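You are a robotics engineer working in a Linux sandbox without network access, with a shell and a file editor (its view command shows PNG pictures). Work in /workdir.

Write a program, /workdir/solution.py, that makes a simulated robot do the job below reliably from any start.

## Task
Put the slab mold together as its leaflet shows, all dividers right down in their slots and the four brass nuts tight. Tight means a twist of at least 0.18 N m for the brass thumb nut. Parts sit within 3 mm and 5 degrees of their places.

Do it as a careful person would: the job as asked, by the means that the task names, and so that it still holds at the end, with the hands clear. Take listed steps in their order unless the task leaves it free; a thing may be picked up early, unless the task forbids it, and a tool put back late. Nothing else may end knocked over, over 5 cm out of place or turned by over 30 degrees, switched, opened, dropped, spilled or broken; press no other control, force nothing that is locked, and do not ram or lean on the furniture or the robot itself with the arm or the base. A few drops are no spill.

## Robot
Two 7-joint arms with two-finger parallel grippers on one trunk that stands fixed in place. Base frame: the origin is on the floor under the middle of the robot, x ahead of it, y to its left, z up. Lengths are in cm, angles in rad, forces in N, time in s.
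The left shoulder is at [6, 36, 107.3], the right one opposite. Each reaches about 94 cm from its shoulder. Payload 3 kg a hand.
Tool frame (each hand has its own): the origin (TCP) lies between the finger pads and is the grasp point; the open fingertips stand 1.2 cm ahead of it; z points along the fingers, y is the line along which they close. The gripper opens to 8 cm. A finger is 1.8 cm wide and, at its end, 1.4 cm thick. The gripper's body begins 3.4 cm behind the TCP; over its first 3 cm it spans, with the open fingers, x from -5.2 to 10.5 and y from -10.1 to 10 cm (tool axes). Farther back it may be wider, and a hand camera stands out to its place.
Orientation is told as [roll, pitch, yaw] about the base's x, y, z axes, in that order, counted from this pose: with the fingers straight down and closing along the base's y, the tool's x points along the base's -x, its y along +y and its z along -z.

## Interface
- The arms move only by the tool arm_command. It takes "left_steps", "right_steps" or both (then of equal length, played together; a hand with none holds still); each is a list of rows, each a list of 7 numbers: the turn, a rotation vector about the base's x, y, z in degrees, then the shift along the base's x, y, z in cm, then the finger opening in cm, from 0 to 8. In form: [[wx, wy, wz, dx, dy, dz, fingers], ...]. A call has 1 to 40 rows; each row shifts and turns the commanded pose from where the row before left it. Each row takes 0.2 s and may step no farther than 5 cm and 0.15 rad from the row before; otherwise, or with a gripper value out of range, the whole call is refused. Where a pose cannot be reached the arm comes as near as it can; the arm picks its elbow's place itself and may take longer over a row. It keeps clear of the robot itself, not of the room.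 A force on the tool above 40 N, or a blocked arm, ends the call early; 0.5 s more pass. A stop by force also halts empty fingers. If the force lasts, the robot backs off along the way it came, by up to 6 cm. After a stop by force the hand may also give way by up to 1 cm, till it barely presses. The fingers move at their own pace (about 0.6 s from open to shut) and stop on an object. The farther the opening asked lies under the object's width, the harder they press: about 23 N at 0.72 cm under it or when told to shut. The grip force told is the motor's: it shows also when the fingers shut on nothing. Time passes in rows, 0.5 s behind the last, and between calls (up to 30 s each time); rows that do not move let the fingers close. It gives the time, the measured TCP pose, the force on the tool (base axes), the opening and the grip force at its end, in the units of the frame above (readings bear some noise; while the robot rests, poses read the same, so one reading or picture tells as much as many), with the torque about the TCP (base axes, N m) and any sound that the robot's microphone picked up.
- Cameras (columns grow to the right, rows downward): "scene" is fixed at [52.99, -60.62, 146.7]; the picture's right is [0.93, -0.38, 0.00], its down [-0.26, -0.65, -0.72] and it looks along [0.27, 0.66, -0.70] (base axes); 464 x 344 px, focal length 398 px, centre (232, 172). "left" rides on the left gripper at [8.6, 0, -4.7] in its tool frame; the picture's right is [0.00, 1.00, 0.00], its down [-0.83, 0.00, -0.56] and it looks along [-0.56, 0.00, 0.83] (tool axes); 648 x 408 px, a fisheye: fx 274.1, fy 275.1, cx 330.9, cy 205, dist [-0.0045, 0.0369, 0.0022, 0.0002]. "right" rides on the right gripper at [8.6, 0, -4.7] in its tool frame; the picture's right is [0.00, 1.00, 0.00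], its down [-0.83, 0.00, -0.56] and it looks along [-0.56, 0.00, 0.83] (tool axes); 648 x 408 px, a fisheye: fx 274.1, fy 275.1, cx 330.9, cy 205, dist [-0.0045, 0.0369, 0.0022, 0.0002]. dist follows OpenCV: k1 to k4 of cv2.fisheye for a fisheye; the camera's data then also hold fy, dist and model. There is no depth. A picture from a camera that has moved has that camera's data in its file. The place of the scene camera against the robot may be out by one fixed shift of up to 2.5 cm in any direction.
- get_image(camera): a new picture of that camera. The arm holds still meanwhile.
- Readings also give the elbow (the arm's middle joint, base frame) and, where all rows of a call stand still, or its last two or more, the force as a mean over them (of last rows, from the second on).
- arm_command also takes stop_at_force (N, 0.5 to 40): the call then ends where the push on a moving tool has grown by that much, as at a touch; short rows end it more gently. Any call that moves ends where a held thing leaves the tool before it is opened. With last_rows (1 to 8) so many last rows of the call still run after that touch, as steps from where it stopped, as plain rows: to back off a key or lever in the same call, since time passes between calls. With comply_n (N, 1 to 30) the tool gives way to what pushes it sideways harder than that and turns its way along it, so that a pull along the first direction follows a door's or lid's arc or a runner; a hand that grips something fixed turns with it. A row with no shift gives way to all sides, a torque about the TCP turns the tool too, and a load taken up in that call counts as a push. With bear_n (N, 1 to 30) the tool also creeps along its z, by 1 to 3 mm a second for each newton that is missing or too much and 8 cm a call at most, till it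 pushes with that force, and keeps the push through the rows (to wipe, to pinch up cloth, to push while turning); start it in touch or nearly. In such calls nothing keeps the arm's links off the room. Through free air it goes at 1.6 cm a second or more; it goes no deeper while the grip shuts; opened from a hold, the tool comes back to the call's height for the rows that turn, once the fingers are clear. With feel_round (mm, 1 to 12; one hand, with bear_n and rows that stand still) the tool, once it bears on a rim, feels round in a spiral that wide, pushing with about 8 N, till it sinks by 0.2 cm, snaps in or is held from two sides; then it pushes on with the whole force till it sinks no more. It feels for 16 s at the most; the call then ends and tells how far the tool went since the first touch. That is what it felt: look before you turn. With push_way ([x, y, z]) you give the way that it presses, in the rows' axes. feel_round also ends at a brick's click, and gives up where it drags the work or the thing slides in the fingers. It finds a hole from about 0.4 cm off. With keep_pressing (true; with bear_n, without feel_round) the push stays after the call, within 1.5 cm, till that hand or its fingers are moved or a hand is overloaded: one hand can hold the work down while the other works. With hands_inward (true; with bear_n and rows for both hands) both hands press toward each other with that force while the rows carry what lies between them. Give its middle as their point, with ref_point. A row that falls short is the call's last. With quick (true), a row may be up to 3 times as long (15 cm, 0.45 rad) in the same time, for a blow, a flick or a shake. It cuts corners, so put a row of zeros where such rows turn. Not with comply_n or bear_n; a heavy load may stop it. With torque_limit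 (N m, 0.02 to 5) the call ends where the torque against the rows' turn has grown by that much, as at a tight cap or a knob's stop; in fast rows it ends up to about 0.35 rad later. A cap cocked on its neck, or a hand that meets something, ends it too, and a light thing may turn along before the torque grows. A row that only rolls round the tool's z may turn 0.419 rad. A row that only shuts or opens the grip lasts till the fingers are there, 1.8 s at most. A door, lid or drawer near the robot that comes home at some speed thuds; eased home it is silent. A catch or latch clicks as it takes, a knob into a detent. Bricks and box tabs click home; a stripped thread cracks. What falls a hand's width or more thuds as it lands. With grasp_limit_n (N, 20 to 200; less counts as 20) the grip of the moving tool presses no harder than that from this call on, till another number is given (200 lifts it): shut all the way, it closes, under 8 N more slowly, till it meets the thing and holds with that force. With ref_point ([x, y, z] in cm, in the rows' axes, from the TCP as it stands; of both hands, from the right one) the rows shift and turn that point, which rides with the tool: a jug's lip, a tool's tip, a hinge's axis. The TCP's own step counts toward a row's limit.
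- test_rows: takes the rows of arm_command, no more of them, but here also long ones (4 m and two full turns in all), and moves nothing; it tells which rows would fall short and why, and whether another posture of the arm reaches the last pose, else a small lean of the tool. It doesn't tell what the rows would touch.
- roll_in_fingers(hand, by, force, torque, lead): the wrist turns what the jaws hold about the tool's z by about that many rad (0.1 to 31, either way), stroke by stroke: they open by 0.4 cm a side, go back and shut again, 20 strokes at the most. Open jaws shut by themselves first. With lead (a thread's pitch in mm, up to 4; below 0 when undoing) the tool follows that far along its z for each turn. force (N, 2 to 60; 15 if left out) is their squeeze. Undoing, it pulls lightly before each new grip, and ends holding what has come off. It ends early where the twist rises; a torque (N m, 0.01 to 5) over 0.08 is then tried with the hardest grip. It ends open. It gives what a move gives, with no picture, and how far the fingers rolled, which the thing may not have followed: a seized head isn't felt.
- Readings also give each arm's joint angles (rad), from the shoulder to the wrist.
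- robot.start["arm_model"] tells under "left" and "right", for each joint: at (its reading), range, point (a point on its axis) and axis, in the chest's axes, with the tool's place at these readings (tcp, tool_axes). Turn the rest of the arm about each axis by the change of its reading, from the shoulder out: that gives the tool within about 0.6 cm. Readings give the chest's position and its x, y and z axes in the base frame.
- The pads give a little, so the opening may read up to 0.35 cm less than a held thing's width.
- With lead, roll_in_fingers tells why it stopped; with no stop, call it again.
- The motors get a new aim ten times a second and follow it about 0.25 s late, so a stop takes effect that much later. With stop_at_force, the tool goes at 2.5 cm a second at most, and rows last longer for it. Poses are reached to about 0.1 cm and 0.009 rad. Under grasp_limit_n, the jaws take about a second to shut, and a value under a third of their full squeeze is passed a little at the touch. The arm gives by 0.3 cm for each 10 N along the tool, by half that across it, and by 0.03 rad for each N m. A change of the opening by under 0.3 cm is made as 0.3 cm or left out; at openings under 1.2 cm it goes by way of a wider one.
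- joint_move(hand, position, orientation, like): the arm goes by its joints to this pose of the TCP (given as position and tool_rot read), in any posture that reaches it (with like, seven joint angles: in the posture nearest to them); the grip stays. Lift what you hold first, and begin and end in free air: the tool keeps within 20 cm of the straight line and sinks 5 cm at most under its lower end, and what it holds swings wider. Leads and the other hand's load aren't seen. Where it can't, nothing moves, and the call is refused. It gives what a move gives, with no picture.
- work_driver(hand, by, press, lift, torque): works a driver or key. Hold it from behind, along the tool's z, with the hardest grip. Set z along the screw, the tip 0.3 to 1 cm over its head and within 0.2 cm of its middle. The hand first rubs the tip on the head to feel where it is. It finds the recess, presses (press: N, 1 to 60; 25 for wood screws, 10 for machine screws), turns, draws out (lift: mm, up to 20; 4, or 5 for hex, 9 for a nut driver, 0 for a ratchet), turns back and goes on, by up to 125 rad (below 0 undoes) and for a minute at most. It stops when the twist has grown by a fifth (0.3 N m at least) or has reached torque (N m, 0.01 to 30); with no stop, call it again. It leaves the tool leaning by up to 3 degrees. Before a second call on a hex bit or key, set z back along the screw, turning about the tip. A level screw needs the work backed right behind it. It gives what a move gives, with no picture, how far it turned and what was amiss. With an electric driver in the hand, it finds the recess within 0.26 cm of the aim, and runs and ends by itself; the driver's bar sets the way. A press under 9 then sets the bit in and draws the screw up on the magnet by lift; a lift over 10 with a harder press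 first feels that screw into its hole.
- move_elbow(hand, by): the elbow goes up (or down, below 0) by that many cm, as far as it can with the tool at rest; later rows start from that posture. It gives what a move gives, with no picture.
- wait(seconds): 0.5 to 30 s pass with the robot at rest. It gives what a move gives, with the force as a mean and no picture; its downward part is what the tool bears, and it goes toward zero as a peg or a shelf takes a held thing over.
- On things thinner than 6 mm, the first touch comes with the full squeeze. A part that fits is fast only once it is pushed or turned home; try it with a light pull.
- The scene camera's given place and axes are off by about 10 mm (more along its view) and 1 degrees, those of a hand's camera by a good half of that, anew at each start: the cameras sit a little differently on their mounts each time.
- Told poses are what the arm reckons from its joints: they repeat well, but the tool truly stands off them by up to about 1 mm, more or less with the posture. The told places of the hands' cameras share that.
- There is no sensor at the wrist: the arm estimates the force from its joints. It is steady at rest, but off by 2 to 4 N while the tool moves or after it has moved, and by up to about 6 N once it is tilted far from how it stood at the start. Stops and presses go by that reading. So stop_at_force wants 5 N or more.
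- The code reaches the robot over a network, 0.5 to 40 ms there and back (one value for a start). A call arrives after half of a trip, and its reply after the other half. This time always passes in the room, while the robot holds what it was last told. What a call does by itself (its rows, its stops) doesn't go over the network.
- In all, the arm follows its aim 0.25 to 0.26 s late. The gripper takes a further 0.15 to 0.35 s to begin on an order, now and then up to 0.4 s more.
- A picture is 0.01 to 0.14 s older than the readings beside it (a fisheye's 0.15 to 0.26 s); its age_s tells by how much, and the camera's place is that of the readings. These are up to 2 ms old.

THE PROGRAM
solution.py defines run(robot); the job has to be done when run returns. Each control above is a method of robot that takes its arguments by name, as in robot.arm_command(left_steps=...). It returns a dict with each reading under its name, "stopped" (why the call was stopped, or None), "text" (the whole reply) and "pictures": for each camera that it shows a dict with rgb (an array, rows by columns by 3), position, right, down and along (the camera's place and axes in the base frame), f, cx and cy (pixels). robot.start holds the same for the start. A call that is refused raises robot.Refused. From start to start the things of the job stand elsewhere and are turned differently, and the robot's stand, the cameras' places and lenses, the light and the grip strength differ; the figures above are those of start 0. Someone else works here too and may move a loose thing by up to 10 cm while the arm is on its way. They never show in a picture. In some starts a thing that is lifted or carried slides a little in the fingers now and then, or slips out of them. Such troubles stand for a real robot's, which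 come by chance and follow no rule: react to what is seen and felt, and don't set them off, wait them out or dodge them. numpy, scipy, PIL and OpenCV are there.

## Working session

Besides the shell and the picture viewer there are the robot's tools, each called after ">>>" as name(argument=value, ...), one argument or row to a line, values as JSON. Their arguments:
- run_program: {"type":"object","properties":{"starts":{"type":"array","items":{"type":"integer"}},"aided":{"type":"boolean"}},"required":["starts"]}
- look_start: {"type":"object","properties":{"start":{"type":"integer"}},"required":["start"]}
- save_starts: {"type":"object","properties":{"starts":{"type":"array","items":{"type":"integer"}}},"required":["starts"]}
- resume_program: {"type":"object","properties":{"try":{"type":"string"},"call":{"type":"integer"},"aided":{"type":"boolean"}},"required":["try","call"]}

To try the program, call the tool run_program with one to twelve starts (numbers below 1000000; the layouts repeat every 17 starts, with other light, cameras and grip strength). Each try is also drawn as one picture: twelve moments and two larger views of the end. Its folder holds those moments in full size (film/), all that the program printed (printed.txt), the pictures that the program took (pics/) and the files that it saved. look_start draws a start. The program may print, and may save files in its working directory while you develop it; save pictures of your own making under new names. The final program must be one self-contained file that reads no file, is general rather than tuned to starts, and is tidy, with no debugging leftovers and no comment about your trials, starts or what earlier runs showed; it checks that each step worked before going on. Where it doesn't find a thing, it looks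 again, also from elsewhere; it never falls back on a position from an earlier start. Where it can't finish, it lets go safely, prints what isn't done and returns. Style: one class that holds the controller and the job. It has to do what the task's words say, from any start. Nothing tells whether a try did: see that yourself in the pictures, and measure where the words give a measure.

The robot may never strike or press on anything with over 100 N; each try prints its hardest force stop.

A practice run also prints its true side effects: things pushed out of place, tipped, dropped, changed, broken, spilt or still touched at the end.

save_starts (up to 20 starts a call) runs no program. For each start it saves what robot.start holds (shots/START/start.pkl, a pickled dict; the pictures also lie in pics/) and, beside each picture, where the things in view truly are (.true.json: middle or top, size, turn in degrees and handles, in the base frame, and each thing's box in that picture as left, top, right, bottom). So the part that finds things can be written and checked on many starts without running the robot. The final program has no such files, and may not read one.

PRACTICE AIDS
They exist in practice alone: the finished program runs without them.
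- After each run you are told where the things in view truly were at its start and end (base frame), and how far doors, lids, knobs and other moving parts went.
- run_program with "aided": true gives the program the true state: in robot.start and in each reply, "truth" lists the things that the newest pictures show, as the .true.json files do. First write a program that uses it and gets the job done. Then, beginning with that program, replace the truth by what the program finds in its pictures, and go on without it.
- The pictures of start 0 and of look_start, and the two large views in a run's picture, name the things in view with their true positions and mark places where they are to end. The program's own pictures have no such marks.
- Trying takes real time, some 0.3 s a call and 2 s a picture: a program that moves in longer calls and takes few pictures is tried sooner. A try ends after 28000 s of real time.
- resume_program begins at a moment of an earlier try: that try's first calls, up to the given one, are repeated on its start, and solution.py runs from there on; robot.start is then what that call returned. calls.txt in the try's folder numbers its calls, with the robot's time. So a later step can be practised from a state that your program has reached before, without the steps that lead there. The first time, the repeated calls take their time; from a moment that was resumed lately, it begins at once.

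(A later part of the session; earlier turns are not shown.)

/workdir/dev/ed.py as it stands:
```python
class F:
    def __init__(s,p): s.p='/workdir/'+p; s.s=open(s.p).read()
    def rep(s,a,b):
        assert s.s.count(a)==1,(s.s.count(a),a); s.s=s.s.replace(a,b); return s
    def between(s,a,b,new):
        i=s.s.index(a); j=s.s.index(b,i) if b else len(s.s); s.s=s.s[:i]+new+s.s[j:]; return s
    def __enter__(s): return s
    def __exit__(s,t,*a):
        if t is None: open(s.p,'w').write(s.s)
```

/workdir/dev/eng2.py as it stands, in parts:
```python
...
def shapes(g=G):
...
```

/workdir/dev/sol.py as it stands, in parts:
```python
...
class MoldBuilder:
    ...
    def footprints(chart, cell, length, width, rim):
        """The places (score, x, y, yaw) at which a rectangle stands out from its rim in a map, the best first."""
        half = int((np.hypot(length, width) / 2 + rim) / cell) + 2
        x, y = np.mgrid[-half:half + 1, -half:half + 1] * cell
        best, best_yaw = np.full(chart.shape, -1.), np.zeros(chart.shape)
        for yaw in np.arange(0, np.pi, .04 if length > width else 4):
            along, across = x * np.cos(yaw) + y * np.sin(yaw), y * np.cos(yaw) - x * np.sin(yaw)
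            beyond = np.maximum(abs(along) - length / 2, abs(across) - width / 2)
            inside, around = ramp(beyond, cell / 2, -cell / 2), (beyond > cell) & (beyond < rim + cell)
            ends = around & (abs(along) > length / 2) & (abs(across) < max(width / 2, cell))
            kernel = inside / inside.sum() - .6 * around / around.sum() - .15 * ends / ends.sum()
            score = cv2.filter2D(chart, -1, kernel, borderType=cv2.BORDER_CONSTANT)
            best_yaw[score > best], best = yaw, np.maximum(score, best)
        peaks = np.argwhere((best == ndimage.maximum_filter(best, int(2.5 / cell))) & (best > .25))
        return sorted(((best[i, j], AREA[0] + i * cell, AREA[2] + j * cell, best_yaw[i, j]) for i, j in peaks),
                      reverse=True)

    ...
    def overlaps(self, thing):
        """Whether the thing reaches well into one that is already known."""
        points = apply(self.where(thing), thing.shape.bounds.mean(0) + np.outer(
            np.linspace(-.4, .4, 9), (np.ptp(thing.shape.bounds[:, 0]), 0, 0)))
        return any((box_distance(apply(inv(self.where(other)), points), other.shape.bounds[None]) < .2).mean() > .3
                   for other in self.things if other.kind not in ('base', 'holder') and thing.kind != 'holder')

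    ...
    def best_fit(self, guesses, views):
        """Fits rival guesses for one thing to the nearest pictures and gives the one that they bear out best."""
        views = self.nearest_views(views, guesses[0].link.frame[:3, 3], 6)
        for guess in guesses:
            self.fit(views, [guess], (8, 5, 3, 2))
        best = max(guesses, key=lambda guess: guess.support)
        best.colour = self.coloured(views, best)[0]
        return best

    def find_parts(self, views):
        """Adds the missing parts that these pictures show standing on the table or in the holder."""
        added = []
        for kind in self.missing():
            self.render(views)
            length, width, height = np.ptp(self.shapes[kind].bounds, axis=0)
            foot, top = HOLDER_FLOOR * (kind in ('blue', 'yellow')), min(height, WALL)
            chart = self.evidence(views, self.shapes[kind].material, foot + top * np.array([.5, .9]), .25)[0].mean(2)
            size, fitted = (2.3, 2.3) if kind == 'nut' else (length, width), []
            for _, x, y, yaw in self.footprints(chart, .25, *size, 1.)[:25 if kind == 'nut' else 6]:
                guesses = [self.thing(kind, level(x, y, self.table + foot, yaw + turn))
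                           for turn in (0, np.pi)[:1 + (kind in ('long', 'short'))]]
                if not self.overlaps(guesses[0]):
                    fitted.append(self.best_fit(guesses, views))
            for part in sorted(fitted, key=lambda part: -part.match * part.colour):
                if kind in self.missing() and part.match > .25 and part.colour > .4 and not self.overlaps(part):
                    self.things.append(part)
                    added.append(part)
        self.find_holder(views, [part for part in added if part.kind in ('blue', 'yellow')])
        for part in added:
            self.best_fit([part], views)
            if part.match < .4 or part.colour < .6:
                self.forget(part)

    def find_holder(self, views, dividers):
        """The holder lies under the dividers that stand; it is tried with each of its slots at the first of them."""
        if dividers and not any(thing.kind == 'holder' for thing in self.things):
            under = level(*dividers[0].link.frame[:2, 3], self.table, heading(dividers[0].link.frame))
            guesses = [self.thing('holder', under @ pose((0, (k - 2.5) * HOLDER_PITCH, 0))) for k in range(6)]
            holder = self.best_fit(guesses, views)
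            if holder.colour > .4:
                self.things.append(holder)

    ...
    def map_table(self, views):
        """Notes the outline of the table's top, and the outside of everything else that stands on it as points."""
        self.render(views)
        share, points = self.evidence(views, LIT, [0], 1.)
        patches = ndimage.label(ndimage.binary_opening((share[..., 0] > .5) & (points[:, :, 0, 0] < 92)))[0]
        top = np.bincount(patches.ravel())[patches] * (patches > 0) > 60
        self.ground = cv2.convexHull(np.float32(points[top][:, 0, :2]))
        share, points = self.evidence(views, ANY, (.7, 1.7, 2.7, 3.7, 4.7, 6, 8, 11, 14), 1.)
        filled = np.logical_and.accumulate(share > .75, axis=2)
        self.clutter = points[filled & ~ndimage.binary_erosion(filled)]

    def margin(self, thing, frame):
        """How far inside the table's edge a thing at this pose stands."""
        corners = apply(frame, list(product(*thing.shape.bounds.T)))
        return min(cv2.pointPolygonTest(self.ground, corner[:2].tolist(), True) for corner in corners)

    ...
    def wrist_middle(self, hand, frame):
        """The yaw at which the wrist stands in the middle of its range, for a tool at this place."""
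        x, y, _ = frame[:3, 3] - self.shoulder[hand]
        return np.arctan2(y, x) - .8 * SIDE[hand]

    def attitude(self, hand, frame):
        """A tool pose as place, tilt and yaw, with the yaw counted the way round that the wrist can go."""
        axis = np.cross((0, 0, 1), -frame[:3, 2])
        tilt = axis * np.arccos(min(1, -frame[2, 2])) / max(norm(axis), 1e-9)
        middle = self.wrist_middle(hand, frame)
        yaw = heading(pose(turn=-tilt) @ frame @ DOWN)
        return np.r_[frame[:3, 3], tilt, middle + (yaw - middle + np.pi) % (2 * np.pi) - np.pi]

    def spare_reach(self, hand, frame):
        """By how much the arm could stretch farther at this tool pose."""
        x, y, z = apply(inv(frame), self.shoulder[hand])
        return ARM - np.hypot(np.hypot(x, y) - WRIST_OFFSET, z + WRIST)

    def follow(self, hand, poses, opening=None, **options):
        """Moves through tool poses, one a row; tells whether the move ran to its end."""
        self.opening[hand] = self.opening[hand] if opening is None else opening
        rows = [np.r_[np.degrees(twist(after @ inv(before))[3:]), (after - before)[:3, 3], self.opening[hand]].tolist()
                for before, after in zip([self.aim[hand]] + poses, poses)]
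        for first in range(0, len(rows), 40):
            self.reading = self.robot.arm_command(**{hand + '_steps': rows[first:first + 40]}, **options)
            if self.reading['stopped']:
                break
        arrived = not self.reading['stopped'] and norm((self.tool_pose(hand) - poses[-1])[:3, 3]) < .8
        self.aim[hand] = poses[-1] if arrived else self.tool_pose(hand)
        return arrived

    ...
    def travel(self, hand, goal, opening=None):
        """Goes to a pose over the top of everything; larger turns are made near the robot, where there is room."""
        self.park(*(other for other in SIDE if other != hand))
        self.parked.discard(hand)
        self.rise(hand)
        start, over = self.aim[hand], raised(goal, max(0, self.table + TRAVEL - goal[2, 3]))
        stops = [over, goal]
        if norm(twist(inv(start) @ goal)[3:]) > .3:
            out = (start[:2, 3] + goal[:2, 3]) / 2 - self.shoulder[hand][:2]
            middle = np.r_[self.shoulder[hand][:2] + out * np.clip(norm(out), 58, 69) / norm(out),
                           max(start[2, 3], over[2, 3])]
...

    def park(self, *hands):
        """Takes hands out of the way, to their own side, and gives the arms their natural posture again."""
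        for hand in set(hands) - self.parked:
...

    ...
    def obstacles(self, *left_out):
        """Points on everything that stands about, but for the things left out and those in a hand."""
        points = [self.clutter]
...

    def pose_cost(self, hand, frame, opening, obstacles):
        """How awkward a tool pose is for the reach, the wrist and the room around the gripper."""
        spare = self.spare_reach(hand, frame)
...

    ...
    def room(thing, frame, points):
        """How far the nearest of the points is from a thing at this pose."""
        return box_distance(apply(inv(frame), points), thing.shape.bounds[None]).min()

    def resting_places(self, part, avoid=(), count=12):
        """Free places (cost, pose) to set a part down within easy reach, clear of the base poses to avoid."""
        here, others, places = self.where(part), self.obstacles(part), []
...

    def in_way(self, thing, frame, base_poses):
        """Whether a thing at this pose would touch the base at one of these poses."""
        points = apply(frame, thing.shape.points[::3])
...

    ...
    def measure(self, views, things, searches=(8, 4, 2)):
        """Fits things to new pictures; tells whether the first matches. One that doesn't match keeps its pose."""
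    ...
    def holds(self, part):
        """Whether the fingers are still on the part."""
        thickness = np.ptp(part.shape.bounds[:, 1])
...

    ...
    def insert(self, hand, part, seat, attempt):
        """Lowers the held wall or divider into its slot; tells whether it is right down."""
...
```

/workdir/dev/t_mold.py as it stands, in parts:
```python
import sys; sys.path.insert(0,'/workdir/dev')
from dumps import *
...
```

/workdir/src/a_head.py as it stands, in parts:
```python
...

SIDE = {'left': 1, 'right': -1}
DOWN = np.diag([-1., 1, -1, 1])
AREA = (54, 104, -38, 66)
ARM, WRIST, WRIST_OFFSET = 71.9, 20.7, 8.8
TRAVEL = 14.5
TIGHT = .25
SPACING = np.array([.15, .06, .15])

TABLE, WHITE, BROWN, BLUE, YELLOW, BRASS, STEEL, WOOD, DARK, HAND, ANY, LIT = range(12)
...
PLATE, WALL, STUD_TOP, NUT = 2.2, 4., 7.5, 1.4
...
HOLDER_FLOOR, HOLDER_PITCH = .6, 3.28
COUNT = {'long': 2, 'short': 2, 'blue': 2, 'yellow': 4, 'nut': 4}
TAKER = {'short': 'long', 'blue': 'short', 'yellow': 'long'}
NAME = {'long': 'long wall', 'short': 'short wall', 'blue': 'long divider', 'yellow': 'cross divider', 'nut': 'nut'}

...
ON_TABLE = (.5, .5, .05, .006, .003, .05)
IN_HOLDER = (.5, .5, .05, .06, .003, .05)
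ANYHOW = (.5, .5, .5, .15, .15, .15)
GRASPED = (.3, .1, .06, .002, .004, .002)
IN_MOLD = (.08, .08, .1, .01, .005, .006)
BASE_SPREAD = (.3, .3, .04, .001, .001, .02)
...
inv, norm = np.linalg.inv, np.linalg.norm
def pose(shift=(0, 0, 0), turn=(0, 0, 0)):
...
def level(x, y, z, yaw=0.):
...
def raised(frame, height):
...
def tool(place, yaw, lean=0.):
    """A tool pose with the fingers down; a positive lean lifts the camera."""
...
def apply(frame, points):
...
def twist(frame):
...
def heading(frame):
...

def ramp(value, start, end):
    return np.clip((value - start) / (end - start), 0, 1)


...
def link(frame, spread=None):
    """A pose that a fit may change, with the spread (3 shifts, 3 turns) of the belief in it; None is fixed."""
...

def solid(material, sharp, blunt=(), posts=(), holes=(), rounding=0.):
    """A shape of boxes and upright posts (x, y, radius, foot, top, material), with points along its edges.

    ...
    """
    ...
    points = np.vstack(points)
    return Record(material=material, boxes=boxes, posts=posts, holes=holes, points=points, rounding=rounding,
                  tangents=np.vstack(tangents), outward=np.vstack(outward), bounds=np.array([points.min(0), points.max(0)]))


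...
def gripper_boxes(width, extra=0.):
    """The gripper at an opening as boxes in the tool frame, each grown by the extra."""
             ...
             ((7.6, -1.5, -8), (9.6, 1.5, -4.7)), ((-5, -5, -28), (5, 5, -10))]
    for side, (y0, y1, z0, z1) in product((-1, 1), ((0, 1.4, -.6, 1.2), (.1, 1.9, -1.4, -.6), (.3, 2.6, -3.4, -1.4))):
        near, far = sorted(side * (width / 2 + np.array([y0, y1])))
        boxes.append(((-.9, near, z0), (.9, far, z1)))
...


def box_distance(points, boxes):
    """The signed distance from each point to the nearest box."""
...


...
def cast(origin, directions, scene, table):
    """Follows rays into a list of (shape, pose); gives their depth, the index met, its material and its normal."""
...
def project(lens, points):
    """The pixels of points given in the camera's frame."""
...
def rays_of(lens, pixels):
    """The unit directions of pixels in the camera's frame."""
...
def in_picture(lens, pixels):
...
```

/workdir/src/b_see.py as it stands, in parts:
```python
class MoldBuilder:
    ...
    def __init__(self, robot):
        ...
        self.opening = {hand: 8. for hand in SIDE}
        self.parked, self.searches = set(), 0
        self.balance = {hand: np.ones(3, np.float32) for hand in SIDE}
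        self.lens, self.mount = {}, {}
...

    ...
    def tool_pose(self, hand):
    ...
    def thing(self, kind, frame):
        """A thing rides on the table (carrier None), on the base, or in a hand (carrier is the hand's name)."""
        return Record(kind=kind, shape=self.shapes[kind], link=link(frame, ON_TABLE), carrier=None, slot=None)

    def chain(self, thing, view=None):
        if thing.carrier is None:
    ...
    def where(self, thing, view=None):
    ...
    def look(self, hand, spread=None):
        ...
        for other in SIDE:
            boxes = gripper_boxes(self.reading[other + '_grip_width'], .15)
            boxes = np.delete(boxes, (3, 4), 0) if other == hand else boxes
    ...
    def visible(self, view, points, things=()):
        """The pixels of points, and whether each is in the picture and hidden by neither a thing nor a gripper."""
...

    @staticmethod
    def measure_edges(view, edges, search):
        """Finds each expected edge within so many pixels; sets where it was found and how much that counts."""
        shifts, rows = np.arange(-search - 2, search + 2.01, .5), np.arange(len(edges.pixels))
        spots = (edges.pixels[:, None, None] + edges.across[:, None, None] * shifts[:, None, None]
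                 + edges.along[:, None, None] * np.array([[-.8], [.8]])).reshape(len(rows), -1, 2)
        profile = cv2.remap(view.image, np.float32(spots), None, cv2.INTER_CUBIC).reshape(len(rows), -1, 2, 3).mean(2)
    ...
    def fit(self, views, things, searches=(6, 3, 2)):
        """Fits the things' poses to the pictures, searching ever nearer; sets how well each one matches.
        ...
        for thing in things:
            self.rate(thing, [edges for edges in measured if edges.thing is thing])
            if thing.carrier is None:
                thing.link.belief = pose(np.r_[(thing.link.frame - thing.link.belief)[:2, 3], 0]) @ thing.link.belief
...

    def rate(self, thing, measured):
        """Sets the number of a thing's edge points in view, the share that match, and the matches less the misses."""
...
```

```bash
cd /workdir && cp -r src src_v2b
python - <<'E'
import sys; sys.path.insert(0,'dev')
from ed import F
with F('src/a_head.py') as f:
    f.rep("TRAVEL = 14.5\nTIGHT = .25\n","TRAVEL, HEADROOM = 15.5, 10.\nFINGERTIP = 1.17\nTIGHT = .25\n")
    f.rep("NAME = {","STRIDE = {'long': 1.85, 'short': 1.35, 'blue': 2.1, 'yellow': 1.4}\nWALLS, DIVIDERS = ('long', 'short'), ('blue', 'yellow')\nNAME = {")
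    f.rep("ANYHOW = (.5, .5, .5, .15, .15, .15)\n","ANYHOW = (.5, .5, .5, .15, .15, .15)\nASTRAY = (.2, .2, .2, .04, .02, .02)\n")
    f.rep("def ramp(value","def wrapped(angle):\n    return (angle + np.pi) % (2 * np.pi) - np.pi\n\n\ndef ramp(value")
    f.rep("def solid(material",'''def skin_of(boxes, posts=()):
    """Points all over the outside of boxes and posts."""
    points = []
    for low, high in boxes:
        grid = np.array(list(product(*(np.linspace(a, b, int((b - a) / .6) + 2) for a, b in zip(low, high)))))
        points.extend(grid[((grid == low) | (grid == high)).any(1)])
    for (x, y, radius, foot, top, _), angle in product(posts, np.arange(24) * np.pi / 12):
        heights = np.linspace(foot, top, int((top - foot) / .6) + 2)
        points.extend((x + radius * np.cos(angle), y + radius * np.sin(angle), z) for z in heights)
    return np.array(points)


def solid(material''')
    f.rep('''    return Record(material=material, boxes=boxes, posts=posts, holes=holes, points=points, rounding=rounding,
                  tangents=np.vstack(tangents), outward=np.vstack(outward), bounds=np.array([points.min(0), points.max(0)]))
''','''    return Record(material=material, boxes=boxes, posts=posts, holes=holes, rounding=rounding, points=points,
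                  tangents=np.vstack(tangents), outward=np.vstack(outward), skin=skin_of(boxes, posts),
                  bounds=np.array([points.min(0), points.max(0)]))
''')
    f.rep('''    for side, (y0, y1, z0, z1) in product((-1, 1), ((0, 1.4, -.6, 1.2), (.1, 1.9, -1.4, -.6), (.3, 2.6, -3.4, -1.4))):
''','''    finger = (0, 1.4, -.7, FINGERTIP), (0, 1.7, -1.1, -.7), (.1, 2.1, -1.7, -1.1), (.3, 2.6, -3.4, -1.7)
    for side, (y0, y1, z0, z1) in product((-1, 1), finger):
''')
    f.rep("def box_distance(",'''def lowest(frame, boxes):
    """The height of the lowest corner of each box, given in a frame."""
    return frame[2, 3] + (boxes * frame[2, :3]).min(1).sum(1)


def posture(shape, quarter):
    """The pose in which a shape rests on a level frame after so many quarter turns about its length."""
    frame = pose(turn=(quarter * np.pi / 2, 0, 0)) @ pose((0, 0, -min(WALL, shape.bounds[1, 2]) / 2))
    return raised(frame, -lowest(frame, shape.bounds[None])[0])


def box_distance(''')
with F('src/b_see.py') as f:
    f.rep("        self.parked, self.searches = set(), 0\n","        self.parked, self.sweeps, self.failed_picks = set(), 0, []\n")
    f.rep("        return Record(kind=kind, shape=self.shapes[kind], link=link(frame, ON_TABLE), carrier=None, slot=None)\n",
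'''        spread = IN_HOLDER if kind in DIVIDERS else ON_TABLE
        return Record(kind=kind, shape=self.shapes[kind], link=link(frame, spread), carrier=None, slot=None)

    def rest(self, part, carrier, frame, spread):
        part.carrier = carrier
        part.link = link(frame if carrier is None else inv(self.where(carrier)) @ frame, spread)

    def forget(self, *things):
        self.things = [other for other in self.things if all(other is not thing for thing in things)]

    def fitted(self, *kinds):
        """The parts in the mold, or those of some kinds."""
        return [thing for thing in self.things if thing.slot is not None and thing.kind in (kinds or COUNT)]

    def loose(self, *kinds):
        """The things that lie about, or those of some kinds."""
        return [thing for thing in self.things if thing.slot is None and not isinstance(thing.carrier, str)
                and thing.kind in (kinds or (*COUNT, 'holder'))]

    def load(self, hand):
        """The part in a hand, if there is one."""
        return next((thing for thing in self.things if thing.carrier == hand), None)
''')
    f.rep("            self.rate(thing, [edges for edges in measured if edges.thing is thing])\n",
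          "            self.rate(thing, [edges for edges in measured if edges.thing is thing or edges.thing.carrier is thing])\n")
    f.rep('''    def rate(self, thing, measured):''','''    def measure(self, views, things, searches=(12, 6, 3, 2), reach=0):
        """Fits things to new pictures and tells whether the first matches; what doesn't match keeps its pose.

        With a reach, the first is also tried from so many steps off to each side.
        """
        first, before = things[0], [(thing.link.frame, thing.link.belief) for thing in things]
        for shift in sorted(product(range(-reach, reach + 1), range(-reach, reach + 1), [0]), key=norm):
            first.link.frame, first.link.belief = (frame @ pose(.8 * np.array(shift)) for frame in before[0])
            self.fit(views, things, searches)
            for thing, poses in zip(things, before):
                thing.matches = thing.shown > 15 and thing.match > (.5 if any(shift) or thing is self.base else .3)
                if not (thing.matches and first.matches):
                    thing.link.frame, thing.link.belief = poses
            if first.matches:
                break
        return first.matches

    def rate(self, thing, measured):''')
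E
cat > src/c_find.py <<'E'

    # ------------------------------------------------------------------ finding things

    def render(self, views):
        """Notes for each picture which material the known things and the grippers put at each pixel, and how far."""
        for view in views:
            camera, (width, height) = self.camera(view), view.lens.size
            pixels = np.mgrid[:height:2, :width:2][::-1].transpose(1, 2, 0) + .5
            scene, rays = self.scene(view, self.things), rays_of(view.lens, pixels).reshape(-1, 3) @ camera[:3, :3].T
            depth, met, _, _ = cast(camera[:3, 3], rays, scene, self.table - 1)
            materials = np.uint8([shape.material for shape, _ in scene] + [TABLE])[met]
            view.known, view.depth = (chart.reshape(pixels.shape[:2]).repeat(2, 0).repeat(2, 1)
                                      for chart in (materials, np.float32(depth)))

    def evidence(self, views, material, heights, cell, area=AREA):
        """Points over the table, with how much they show a material that nothing explains, and how well they show."""
        axes = np.arange(*area[:2], cell), np.arange(*area[2:], cell), self.table + np.array(heights)
        points = np.stack(np.meshgrid(*axes, indexing='ij'), -1)
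        total, count = np.zeros(points.shape[:3]), np.zeros(points.shape[:3])
        for view in views:
            camera, alike = self.camera(view), (YELLOW, BRASS) if material in (YELLOW, BRASS) else (material,)
            explained = view.known != TABLE if material == ANY else np.isin(view.known, (*alike, HAND))
            explained = cv2.dilate(np.uint8(explained), np.ones((7, 7), np.uint8)) > 0
            distance = norm(points - camera[:3, 3], axis=-1)
            steep = (camera[2, 3] - points[..., 2]) / distance
            used = steep > .45
            pixels = project(view.lens, apply(inv(camera), points[used]))
            column, row = pixels.clip(0, view.lens.size - 1).round().astype(int).T
            shown = in_picture(view.lens, pixels) & ~explained[row, column] & (distance[used] < view.depth[row, column])
            total[used] += steep[used] ** 4 * shown * view.classes[material][row, column] / 255
            count[used] += steep[used] ** 4 * shown
        return Record(points=points, share=total / (count + .03), count=count)

    @staticmethod
    def footprints(chart, cell, length, width, rim):
        """The places (score, x, y, yaw) at which a rectangle stands out from its rim in a map, the best first."""
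        half = int((np.hypot(length, width) / 2 + rim) / cell) + 2
        x, y = np.mgrid[-half:half + 1, -half:half + 1] * cell
        best, best_yaw = np.full(chart.shape, -1.), np.zeros(chart.shape)
        for yaw in np.arange(0, np.pi, .04 if length > width else 4):
            along, across = x * np.cos(yaw) + y * np.sin(yaw), y * np.cos(yaw) - x * np.sin(yaw)
            beyond = np.maximum(abs(along) - length / 2, abs(across) - width / 2)
            inside, around = ramp(beyond, cell / 2, -cell / 2), (beyond > cell) & (beyond < rim + cell)
            ends = around & (abs(along) > length / 2) & (abs(across) < max(width / 2, cell))
            kernel = inside / inside.sum() - .6 * around / around.sum() - .15 * ends / ends.sum()
            score = cv2.filter2D(chart, -1, kernel, borderType=cv2.BORDER_CONSTANT)
            best_yaw[score > best], best = yaw, np.maximum(score, best)
        peaks = np.argwhere((best == ndimage.maximum_filter(best, int(2.5 / cell))) & (best > .25))
        return sorted(((best[i, j], AREA[0] + i * cell, AREA[2] + j * cell, best_yaw[i, j]) for i, j in peaks),
                      reverse=True)

    def nearest_views(self, views, thing):
        place = apply(self.where(thing), thing.shape.bounds.mean(0))

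        def cost(view):
            return norm(self.camera(view)[:3, 3] - place) + 100 * (not self.visible(view, place[None])[1][0])
        return sorted(views, key=cost)[:6]

    def coloured(self, views, thing):
        """The share of a thing's faces that show its colour."""
        others, low, high = [other for other in self.things if other is not thing], *thing.shape.bounds
        points = np.array(list(product(*[np.linspace(a, b, int((b - a) / .5) + 3)[1:-1] for a, b in zip(low, high)])))
        points = points[box_distance(points, thing.shape.boxes) < -.1] if len(thing.shape.boxes) else points
        shares = [1] * 3
        for view in views:
            pixels, seen = self.visible(view, apply(self.where(thing, view), points), others)
            column, row = pixels[seen].round().astype(int).T
            shares.extend(view.classes[thing.shape.material][row, column] / 255)
        return np.mean(shares)

    def overlaps(self, thing):
        """Whether the thing reaches well into one that is already known."""
        points = apply(self.where(thing), thing.shape.bounds.mean(0) + np.outer(
            np.linspace(-.4, .4, 9), (np.ptp(thing.shape.bounds[:, 0]), 0, 0)))
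        return any((box_distance(apply(inv(self.where(other)), points), other.shape.bounds[None]) < .1).mean() > .3
                   for other in self.things if other.kind in COUNT)

    def missing(self):
        return [kind for kind, count in COUNT.items() if sum(thing.kind == kind for thing in self.things) < count]

    def base_places(self, views, material):
        """The poses at which something of the base's size stands, the likeliest first."""
        self.render(views)
        chart = self.evidence(views, material, [PLATE], .5).share[..., 0]
        return [level(x, y, self.table, yaw) for _, x, y, yaw in self.footprints(chart, .5, 26, 17.2, 2)]

    def calibrate(self, views):
        """Fits the base, the table's height and both cameras' mounts to the pictures; tells whether they match."""
        base = self.base
        views = [view for view in views if norm(self.camera(view)[:2, 3] - base.link.frame[:2, 3]) < 26]
        for mount in self.mount.values():
            mount.frame, mount.spread = mount.belief, (.6, .6, 1.5, .01, .01, .01)
        for height, searches in ((.01, (20, 14, 9)), (.5, (8, 5, 3, 2, 2))):
            base.link.spread = (1, 1, height, .001, .001, .1)
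            self.fit(views, [base], searches)
        for mount in self.mount.values():
            mount.spread = None
        if base.match > .55:
            self.table = base.link.frame[2, 3]
            base.link = link(level(*base.link.frame[:3, 3], heading(base.link.frame)), BASE_SPREAD)
        return base.match > .55

    def find_mold(self, views):
        """Measures the base with the parts in it, seeking it anew if it has been moved."""
        mold, known, before = [self.base] + self.fitted(), self.things, self.where(self.base)
        if self.measure(self.nearest_views(views, self.base), mold):
            return
        self.things = []
        places, self.things = self.base_places(views, ANY), known
        for frame in places[:4]:
            turn = np.pi * (frame[:2, 0] @ before[:2, 0] < 0)
            self.rest(self.base, None, frame @ pose(turn=(0, 0, turn)), BASE_SPREAD)
            if self.measure(self.nearest_views(views, self.base), mold, reach=1):
                return
        self.rest(self.base, None, before, BASE_SPREAD)

    def best_fit(self, guesses, views):
        """Fits rival guesses for one thing to the nearest pictures and gives the one that they bear out best."""
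        views = self.nearest_views(views, guesses[0])
        for guess in guesses:
            self.fit(views, [guess], (8, 5, 3, 2))
        best = max(guesses, key=lambda guess: guess.support)
        best.colour = self.coloured(views, best)
        return best

    def confirm(self, views, things):
        """Fits things once more, and forgets those that the pictures don't bear out."""
        for thing in things:
            self.best_fit([thing], views)
        self.forget(*(thing for thing in things
                      if thing.match < .4 or thing.colour < (.4 if thing.kind == 'holder' else .6)))

    def find_parts(self, views):
        """Adds the missing parts that these pictures show standing on the table or in the holder."""
        added = []
        for kind in self.missing():
            self.render(views)
            length, width, height = np.ptp(self.shapes[kind].bounds, axis=0)
            foot, top = HOLDER_FLOOR * (kind in DIVIDERS), min(height, WALL)
            chart = self.evidence(views, self.shapes[kind].material, foot + top * np.array([.5, .9]), .25).share.mean(2)
            size, fitted = (2.3, 2.3) if kind == 'nut' else (length, width), []
            for _, x, y, yaw in self.footprints(chart, .25, *size, 1.)[:25 if kind == 'nut' else 6]:
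                guesses = [self.thing(kind, level(x, y, self.table + foot, yaw + turn))
                           for turn in (0, np.pi)[:1 + (kind in WALLS)]]
                if not self.overlaps(guesses[0]):
                    fitted.append(self.best_fit(guesses, views))
            for part in sorted(fitted, key=lambda part: -part.match * part.colour):
                if kind in self.missing() and part.match > .25 and part.colour > .4 and not self.overlaps(part):
                    self.things.append(part)
                    added.append(part)
        self.find_holder(views, [part for part in added if part.kind in DIVIDERS])
        self.confirm(views, added)

    def find_holder(self, views, dividers):
        """The holder lies under the dividers that stand; it is tried with each of its slots at the first of them."""
        if dividers and not self.loose('holder'):
            under = level(*dividers[0].link.frame[:2, 3], self.table, heading(dividers[0].link.frame))
            guesses = [self.thing('holder', under @ pose((0, (k - 2.5) * HOLDER_PITCH, 0))) for k in range(6)]
            holder = self.best_fit(guesses, views)
            if holder.colour > .4:
                self.things.append(holder)

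    def patches(self, views, kind):
        """The places where most of a kind's colour shows unexplained, the likeliest first."""
        self.render(views)
        seen = self.evidence(views, self.shapes[kind].material, np.arange(.2, 10, .7), .7)
        chart = (ramp(seen.share, .5, .9) * ramp(seen.count, 0, .5)).max(2)
        chart = ndimage.gaussian_filter(chart, np.ptp(self.shapes[kind].bounds[:, 0]) / 5 + .5)
        peaks = np.argwhere((chart == ndimage.maximum_filter(chart, 7)) & (chart > .04))
        return [seen.points[i, j, 0] for i, j in sorted(peaks, key=lambda peak: -chart[tuple(peak)])]

    def fill_space(self, views, shape, place):
        """The pose near a place at which a shape takes up most space of its colour; a swarm of poses seeks it."""
        self.render(views)
        half, cell, random = shape.bounds[1, 0] * 1.3 + 3, .3, np.random.default_rng(self.sweeps)
        area = np.add.outer(place[:2], (-half, half)).ravel()
        seen = self.evidence(views, shape.material, np.arange(-.1, 14, cell), cell, area)
        worth, middle = (2 * seen.share ** 2 - 1) * seen.count / (seen.count + .3), shape.bounds.mean(0)
        points, odds = random.choice(shape.skin, 150) - middle, worth.clip(1e-3).ravel() ** 2
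        centres = random.choice(seen.points.reshape(-1, 3), 3000, p=odds / odds.sum())
        turns = Rotation.from_quat(random.normal(size=(len(centres), 4)))
        for scale in np.geomspace(1, .03, 30):
            spots = points @ turns.as_matrix().transpose(0, 2, 1) + centres[:, None] - seen.points[0, 0, 0]
            score = ndimage.map_coordinates(worth, spots.T / cell, order=1, cval=-1).mean(0)
            best = np.argsort(-score)[:len(centres) // 6].repeat(6)
            noise = scale * random.normal(size=(len(best), 6)) * (np.arange(len(best)) % 6 > 0)[:, None]
            centres = centres[best] + 1.2 * noise[:, :3]
            turns = turns[best] * Rotation.from_rotvec(noise[:, 3:] * (.7, .25, .25))
        return pose(centres[0], turns[0].as_rotvec()) @ pose(-middle)

    def find_stray(self, views, kind, place):
        """Adds a part that lies anyhow near a place; tells whether there is one."""
        shape, guesses = self.shapes[kind], []
        frame, middle = self.fill_space(views, shape, place), pose((0, 0, min(WALL, shape.bounds[1, 2]) / 2))
        for roll, yaw in product(np.arange(0, 4, 2 if kind in DIVIDERS else 1), (0, np.pi)[:1 + (kind == 'nut')]):
            guesses.append(self.thing(kind, frame @ middle @ level(0, 0, 0, yaw / 2)
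                                      @ pose(turn=(roll * np.pi / 2, 0, 0)) @ inv(middle)))
            guesses[-1].link.spread = ANYHOW
        part = self.best_fit(guesses, views)
        frame = self.where(part)
        if part.match < .4 or part.colour < .6 or self.overlaps(part):
            return False
        if kind in WALLS and frame[2, 2] < 0:
            frame = frame @ pose((0, 0, WALL), (0, np.pi, 0))
        on_base = (abs(apply(inv(self.where(self.base)) @ frame, middle[:3, 3])[:2]) < self.base.shape.bounds[1, :2]).all()
        self.rest(part, self.base if on_base else None, frame, ASTRAY)
        self.things.append(part)
        return True

    def map_table(self, views):
        """Notes the outline of the table's top, and the outside of everything else that stands on it as points."""
        self.render(views)
        if self.ground is None:
            seen = self.evidence(views, LIT, [0], 1.)
            lit = (seen.share > .5) & (seen.points[..., 0] < 92)
            patches = ndimage.label(ndimage.binary_opening(lit[..., 0]))[0]
            top = np.bincount(patches.ravel())[patches] * (patches > 0) > 60
            self.ground = cv2.convexHull(np.float32(seen.points[top][:, 0, :2]))
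        seen = self.evidence(views, ANY, (.7, 1.7, 2.7, 3.7, 4.7, 6, 8, 11, 14), 1.)
        filled = np.logical_and.accumulate(seen.share > .75, axis=2)
        self.clutter = seen.points[filled & ~ndimage.binary_erosion(filled)]

    def margin(self, thing, frame):
        """How far inside the table's edge a thing at this pose stands."""
        corners = apply(frame, list(product(*thing.shape.bounds.T)))
        return min(cv2.pointPolygonTest(self.ground, corner[:2].tolist(), True) for corner in corners)
E
cat > src/d_move.py <<'E'

    # ------------------------------------------------------------------ moving

    @staticmethod
    def check(condition, mishap):
        """Breaks off the present attempt unless the condition holds."""
        if not condition:
            raise InterruptedError(mishap)

    def wrist_middle(self, hand, frame):
        """The yaw at which the wrist stands in the middle of its range, for a tool at this place."""
        x, y, _ = frame[:3, 3] - self.shoulder[hand]
        return np.arctan2(y, x) - .8 * SIDE[hand]

    def attitude(self, hand, frame):
        """A tool pose as place, tilt and yaw, with the yaw counted the way round that the wrist can go."""
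        axis = np.cross((0, 0, 1), -frame[:3, 2])
        tilt = axis * np.arccos(min(1, -frame[2, 2])) / max(norm(axis), 1e-9)
        middle = self.wrist_middle(hand, frame)
        return np.r_[frame[:3, 3], tilt, middle + wrapped(heading(pose(turn=-tilt) @ frame @ DOWN) - middle)]

    def spare_reach(self, hand, frame):
        """By how much the arm could stretch farther at this tool pose."""
        x, y, z = (self.shoulder[hand] - frame[:3, 3]) @ frame[:3, :3]
        return ARM - np.hypot(np.hypot(x, y) - WRIST_OFFSET, z + WRIST)

    def within_reach(self, hand, frame):
        """The tool pose, drawn toward the shoulder as far as the arm's reach asks."""
        step = pose(.01 * (self.shoulder[hand] - frame[:3, 3]) * (1, 1, 0))
        while self.spare_reach(hand, frame) < 1.5:
            frame = step @ frame
        return frame

    def follow(self, hand, poses, opening=None, **options):
        """Moves through tool poses, one a row; tells whether the move ran to its end."""
        self.opening[hand] = self.opening[hand] if opening is None else opening
        rows = [np.r_[np.degrees(twist(after @ inv(before))[3:]), (after - before)[:3, 3], self.opening[hand]].tolist()
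                for before, after in zip([self.aim[hand]] + poses, poses)]
        for first in range(0, len(rows), 40):
            self.reading = self.robot.arm_command(**{hand + '_steps': rows[first:first + 40]}, **options)
            if self.reading['stopped']:
                break
        miss = twist(inv(poses[-1]) @ self.tool_pose(hand))
        arrived = not self.reading['stopped'] and norm(miss[:3]) < .8 and norm(miss[3:]) < .1
        self.aim[hand] = poses[-1] if arrived else self.tool_pose(hand)
        if part := self.load(hand):
            self.check(self.holds(part), f'a {NAME[part.kind]} slipped out of the fingers')
        return arrived

    def holds(self, part):
        """Whether the fingers are still on the part."""
        return self.reading[part.carrier + '_grip_width'] > .55 * part.width

    def move(self, hand, goal, opening=None, step=3.5, **options):
        start, end = self.attitude(hand, self.aim[hand]), self.attitude(hand, goal)
        way = end - start
        count = int(max(norm(way[:3]) / step, (norm(way[3:6]) + abs(way[6])) / .14)) + 1
        poses = [pose(a[:3], a[3:6]) @ level(0, 0, 0, a[6]) @ DOWN for a in np.linspace(start, end, count + 1)[1:]]
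        return self.follow(hand, poses, opening, **options)

    def grip(self, hand, opening):
        self.follow(hand, [self.aim[hand]] * 7, opening)
        return self.reading[hand + '_grip_width']

    def overhead(self, hand, frame):
        """The tool pose, raised if need be till the hand and its load pass over everything."""
        bottom = lowest(frame, gripper_boxes(8)).min()
        if part := self.load(hand):
            bottom = min(bottom, lowest(frame @ self.in_hand(part), part.shape.bounds[None])[0])
        return raised(frame, max(0, self.table + TRAVEL - frame[2, 3], self.table + HEADROOM - bottom))

    def rise(self, hand):
        goal = self.overhead(hand, self.aim[hand])
        way = (goal - self.aim[hand])[2, 3]
        return way < .05 or (self.move(hand, raised(self.aim[hand], min(way, 1.5)), step=.5, stop_at_force=20)
                             and self.move(hand, goal, step=1.5))

    def travel(self, hand, goal, opening=None):
        """Goes to a pose over the top of everything; larger turns are made near the robot, where there is room."""
        self.park(OTHER[hand])
        self.parked.discard(hand)
        if not self.rise(hand):
            return False
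        start, over = self.aim[hand], self.overhead(hand, goal)
        stops = [over, goal]
        if norm(twist(inv(start) @ goal)[3:]) > .3:
            out = (start[:2, 3] + goal[:2, 3]) / 2 - self.shoulder[hand][:2]
            middle = np.r_[self.shoulder[hand][:2] + out * np.clip(norm(out), 58, 69) / norm(out),
                           max(start[2, 3], over[2, 3])]
            stops = [self.within_reach(hand, pose(middle - frame[:3, 3]) @ frame) for frame in (start, goal)] + stops
        return all(self.move(hand, stop, opening) for stop in stops if not np.allclose(stop, self.aim[hand]))

    def park(self, *hands):
        """Takes hands out of the way, to their own side, and gives the arms their natural posture again."""
        for hand in set(hands) - self.parked:
            place = [62, 46 * SIDE[hand], self.table + 24]
            self.rise(hand)
            try:
                self.reading = self.robot.joint_move(hand=hand, position=place, orientation=[0, 0, 0],
                                                     like=[0, .2, 0, 2.1, 0, .8, 0])
                self.aim[hand] = self.tool_pose(hand) if self.reading['stopped'] else tool(place, 0)
            except self.robot.Refused:
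                self.move(hand, tool(place, 0))
            self.parked.add(hand)

    # ------------------------------------------------------------------ planning

    def obstacles(self, *left_out):
        """Points on everything that stands about, but for the things left out and those in a hand."""
        points = [self.clutter]
        for thing in self.things:
            if not isinstance(thing.carrier, str) and all(thing is not other for other in left_out):
                points.append(apply(self.where(thing), thing.shape.skin))
        return np.vstack(points)

    def pose_cost(self, hand, frame, opening, obstacles):
        """How awkward a tool pose is for the reach, the wrist and the room around the gripper."""
        spare = self.spare_reach(hand, frame)
        if spare < .8 or frame[2, 2] > -.4 or opening > 8:
            return np.inf
        boxes, turned = gripper_boxes(opening), abs(self.attitude(hand, frame)[6] - self.wrist_middle(hand, frame))
        heights = lowest(frame, boxes) - self.table
        if turned > 2.7 or heights[:6].min() < .8 or heights.min() < -.25:
            return np.inf
        local = apply(inv(frame), obstacles)
        room = box_distance(local[(abs(local + (0, 0, 12)) < (11.5, 11.2, 14.1)).all(1)], boxes).min(initial=9)
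        if room < .1:
            return np.inf
        return .4 * max(0, 3.5 - spare) ** 2 + .2 * turned + 4 * max(0, turned - 2.3) + 6 * max(0, .9 - room) ** 2

    def grasps(self, part):
        """The ways to take a part as it lies: by its faces or, if it lies flat, by its top and bottom edges.

        Each has a cost, a tool pose in the part's frame, and the turn by which the closing fingers bring the part
        into line. A ready grasp is one by which it can go into its slot.
        """
        nut, wall, roll = part.kind == 'nut', part.kind in WALLS, np.arctan2(*self.where(part)[2, 1:3])
        offsets = (0,) if nut else np.arange(-4, 5) * STRIDE[part.kind]
        yaws, leans = np.arange(0, 2 * np.pi, np.pi / 12 if nut else np.pi), np.radians(np.arange(-35, 41, 5))
        for quarter in range(1 if nut else 4):
            flat, lying = quarter % 2, posture(part.shape, quarter)
            slants = [(tilt, wrapped(quarter * np.pi / 2 + tilt - roll)) for tilt in np.arange(-3, 4) / 5]
            turns = [(8 * abs(tilt) + (20 if flat else 6) * abs(slant), (slant, 0, 0))
                     for tilt, slant in slants if abs(slant) < (.3 if flat else .65)]
            if wall and not quarter and abs(roll) < .1:
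                turns += [(20 * abs(skew), (0, 0, skew)) for skew in np.arange(-4, 5) / 4 if skew]
            for offset, yaw, lean in product(offsets, yaws, leans) if turns else ():
                tab = part.kind in DIVIDERS and not (offset or quarter)
                height = lying[2, 3] + WALL * (not quarter) - .8 + 1.6 * tab
                if nut or flat:
                    height = (.45 if nut else .15) + (FINGERTIP - .3) * np.cos(lean) + .9 * abs(np.sin(lean))
                frame = inv(lying) @ tool((offset, 0, height), yaw, lean) @ pose((0, 0, -.3))
                for cost, turn in [(0, (0, 0, 0))] if nut else turns:
                    yield Record(cost=cost + .5 * abs(offset) + max(3 * lean, -4 * lean), pose=frame, turn=turn,
                                 flat=flat, lean=lean, ready=tab or (not quarter and (nut or wall)))

    @staticmethod
    def span(part, frame, clearance=0.):
        """The opening at which fingers at this pose in the part's frame go round it."""
        x, y, z = apply(inv(frame), part.shape.skin).T
        span = 2 * abs(y[(abs(x) < 1.1) & (z < FINGERTIP + .2)]).max(initial=0)
        return max(1.4, span + clearance) if clearance else span

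    def plan(self, part, grasps, goals, hands=SIDE):
        """The cheapest way to take a part by one of the grasps and set it at one of the goals (cost, pose)."""
        here, others, best = self.where(part), self.obstacles(part), Record(cost=np.inf)
        around, place_costs = np.vstack([others, apply(here, part.shape.skin)]), {}
        there = others if part.slot is None else self.obstacles(self.base, *self.fitted())
        least = min((extra for extra, _ in goals), default=np.inf)
        for grasp, hand in product(sorted(grasps, key=lambda grasp: grasp.cost), hands):
            if grasp.cost + least >= best.cost:
                break
            turned = pose(grasp.pose[:3, 3], grasp.turn) @ pose(-grasp.pose[:3, 3])
            frame = here @ turned @ grasp.pose
            if self.spare_reach(hand, frame) < .8 or (grasp.turn[2] and self.room(part, here @ turned, others) < .7):
                continue
            openings = [self.span(part, turned @ grasp.pose, clearance) for clearance in (.9, .45)]
            cost, opening = min((self.pose_cost(hand, frame, opening, around), opening) for opening in openings)
            cost += grasp.cost + 4 * sum(abs(frame - failed).max() < .3 for failed in self.failed_picks)
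            for k, (extra, goal) in enumerate(goals):
                key = hand, k, id(grasp.pose)
                if cost + extra < best.cost and key not in place_costs:
                    place_costs[key] = self.pose_cost(hand, goal @ grasp.pose, self.span(part, grasp.pose, .9), there)
                if cost + extra + place_costs.get(key, np.inf) < best.cost:
                    best = Record(cost=cost + extra + place_costs[key], part=part, hand=hand, grasp=grasp, frame=frame,
                                  opening=opening, goal=goal, handover=None)
        return best if np.isfinite(best.cost) else None

    def plan_handover(self, part, goals):
        """The cheapest way to pick up a flat part near one end, so that the other hand can take it by its top."""
        plans, grasps = [], [grasp for grasp in self.grasps(part) if grasp.flat and -.4 < grasp.lean < -.15]
        for giver, sense in product(SIDE, (1, -1)):
            meeting = pose((62, 0, self.table + 26), (0, -1.05, 0)) @ level(0, 0, 0, sense * SIDE[giver] * np.pi / 2)
            outer = [grasp for grasp in grasps if sense * grasp.pose[0, 3] > 5.3 and sense * grasp.pose[0, 0] > 0]
            taking = tool((0, 0, 3.5 if part.kind in WALLS else 5.1), np.pi * (sense < 0))
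            cost = 0 if part.kind in WALLS else min(
                self.pose_cost(OTHER[giver], goal @ taking, 1.4, self.obstacles(part)) for _, goal in goals)
            if plan := self.plan(part, outer, [(cost + 8, meeting)], [giver]):
                plan.handover = taking
                plans.append(plan)
        return min(plans, key=lambda plan: plan.cost, default=None)

    @staticmethod
    def room(thing, frame, points):
        """How far the nearest of the points is from a thing at this pose."""
        local, bounds = apply(inv(frame), points), thing.shape.bounds
        return box_distance(local[((local > bounds[0] - 5) & (local < bounds[1] + 5)).all(1)], bounds[None]).min(initial=5)

    def resting_places(self, part, quarter=0, avoid=()):
        """Free places (cost, pose) to set a part down within easy reach, clear of the base poses to avoid."""
        here, others, lying, places = self.where(part), self.obstacles(part), posture(part.shape, quarter), []
        bases, hands = [self.where(self.base), *avoid], max if not quarter else min
        for x, y in product(np.arange(60, 83, 2.), np.arange(*AREA[2:], 2.)):
            near = others[norm(others[:, :2] - (x, y), axis=1) < part.shape.bounds[1, 0] + 5]
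            spare = sorted(self.spare_reach(hand, tool((x, y, self.table + 3), 0)) for hand in SIDE)
            for yaw in np.arange(1 if part.kind == 'nut' else 8) * np.pi / 8 if spare[1] > 4 else ():
                frame = level(x, y, self.table, yaw) @ lying
                room = self.room(part, frame, near)
                if room > 1.2 and self.margin(part, frame) > 2 and not self.in_way(part, frame, bases):
                    cost = .1 * norm((frame - here)[:2, 3]) + max(0, 4 - room) + bool(quarter) * max(0, 4 - spare[0])
                    places += [(cost, level(x, y, self.table, yaw + turn) @ lying) for turn in (0, np.pi)]
        if part.kind == 'short' and avoid and not quarter:
            taken = [other.link.frame[1, 3] for other in self.things if other.carrier is self.base]
            places += [(-3, self.where(self.base) @ level(0, y, PLATE, turn)) for y in (-2, 2) for turn in (0, np.pi)
                       if all(abs(y - other) > 2.5 for other in taken)]
        return sorted(places, key=lambda place: place[0])

    def in_way(self, thing, frame, base_poses):
        """Whether a thing at this pose would touch the base at one of these poses."""
        points = apply(frame, thing.shape.skin)
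        return any(self.room(self.base, base, points) < 1 for base in base_poses)
E
python - <<'E'
import sys; sys.path.insert(0,'/workdir/dev')
from ed import F
with F('src/d_move.py') as f:
    f.rep("        bases, hands = [self.where(self.base), *avoid], max if not quarter else min\n","        bases = [self.where(self.base), *avoid]\n")
with F('src/a_head.py') as f:
    f.rep("SIDE = {'left': 1, 'right': -1}\n","SIDE, OTHER = {'left': 1, 'right': -1}, {'left': 'right', 'right': 'left'}\n")
with F('src/b_see.py') as f:
    f.rep("    def chain(self, thing",'''    @staticmethod
    def in_hand(part):
        """A held part's pose in the tool's frame."""
        return part.link.frame @ part.grasp.frame

    def chain(self, thing''')
E
```

```text
(no output)
```

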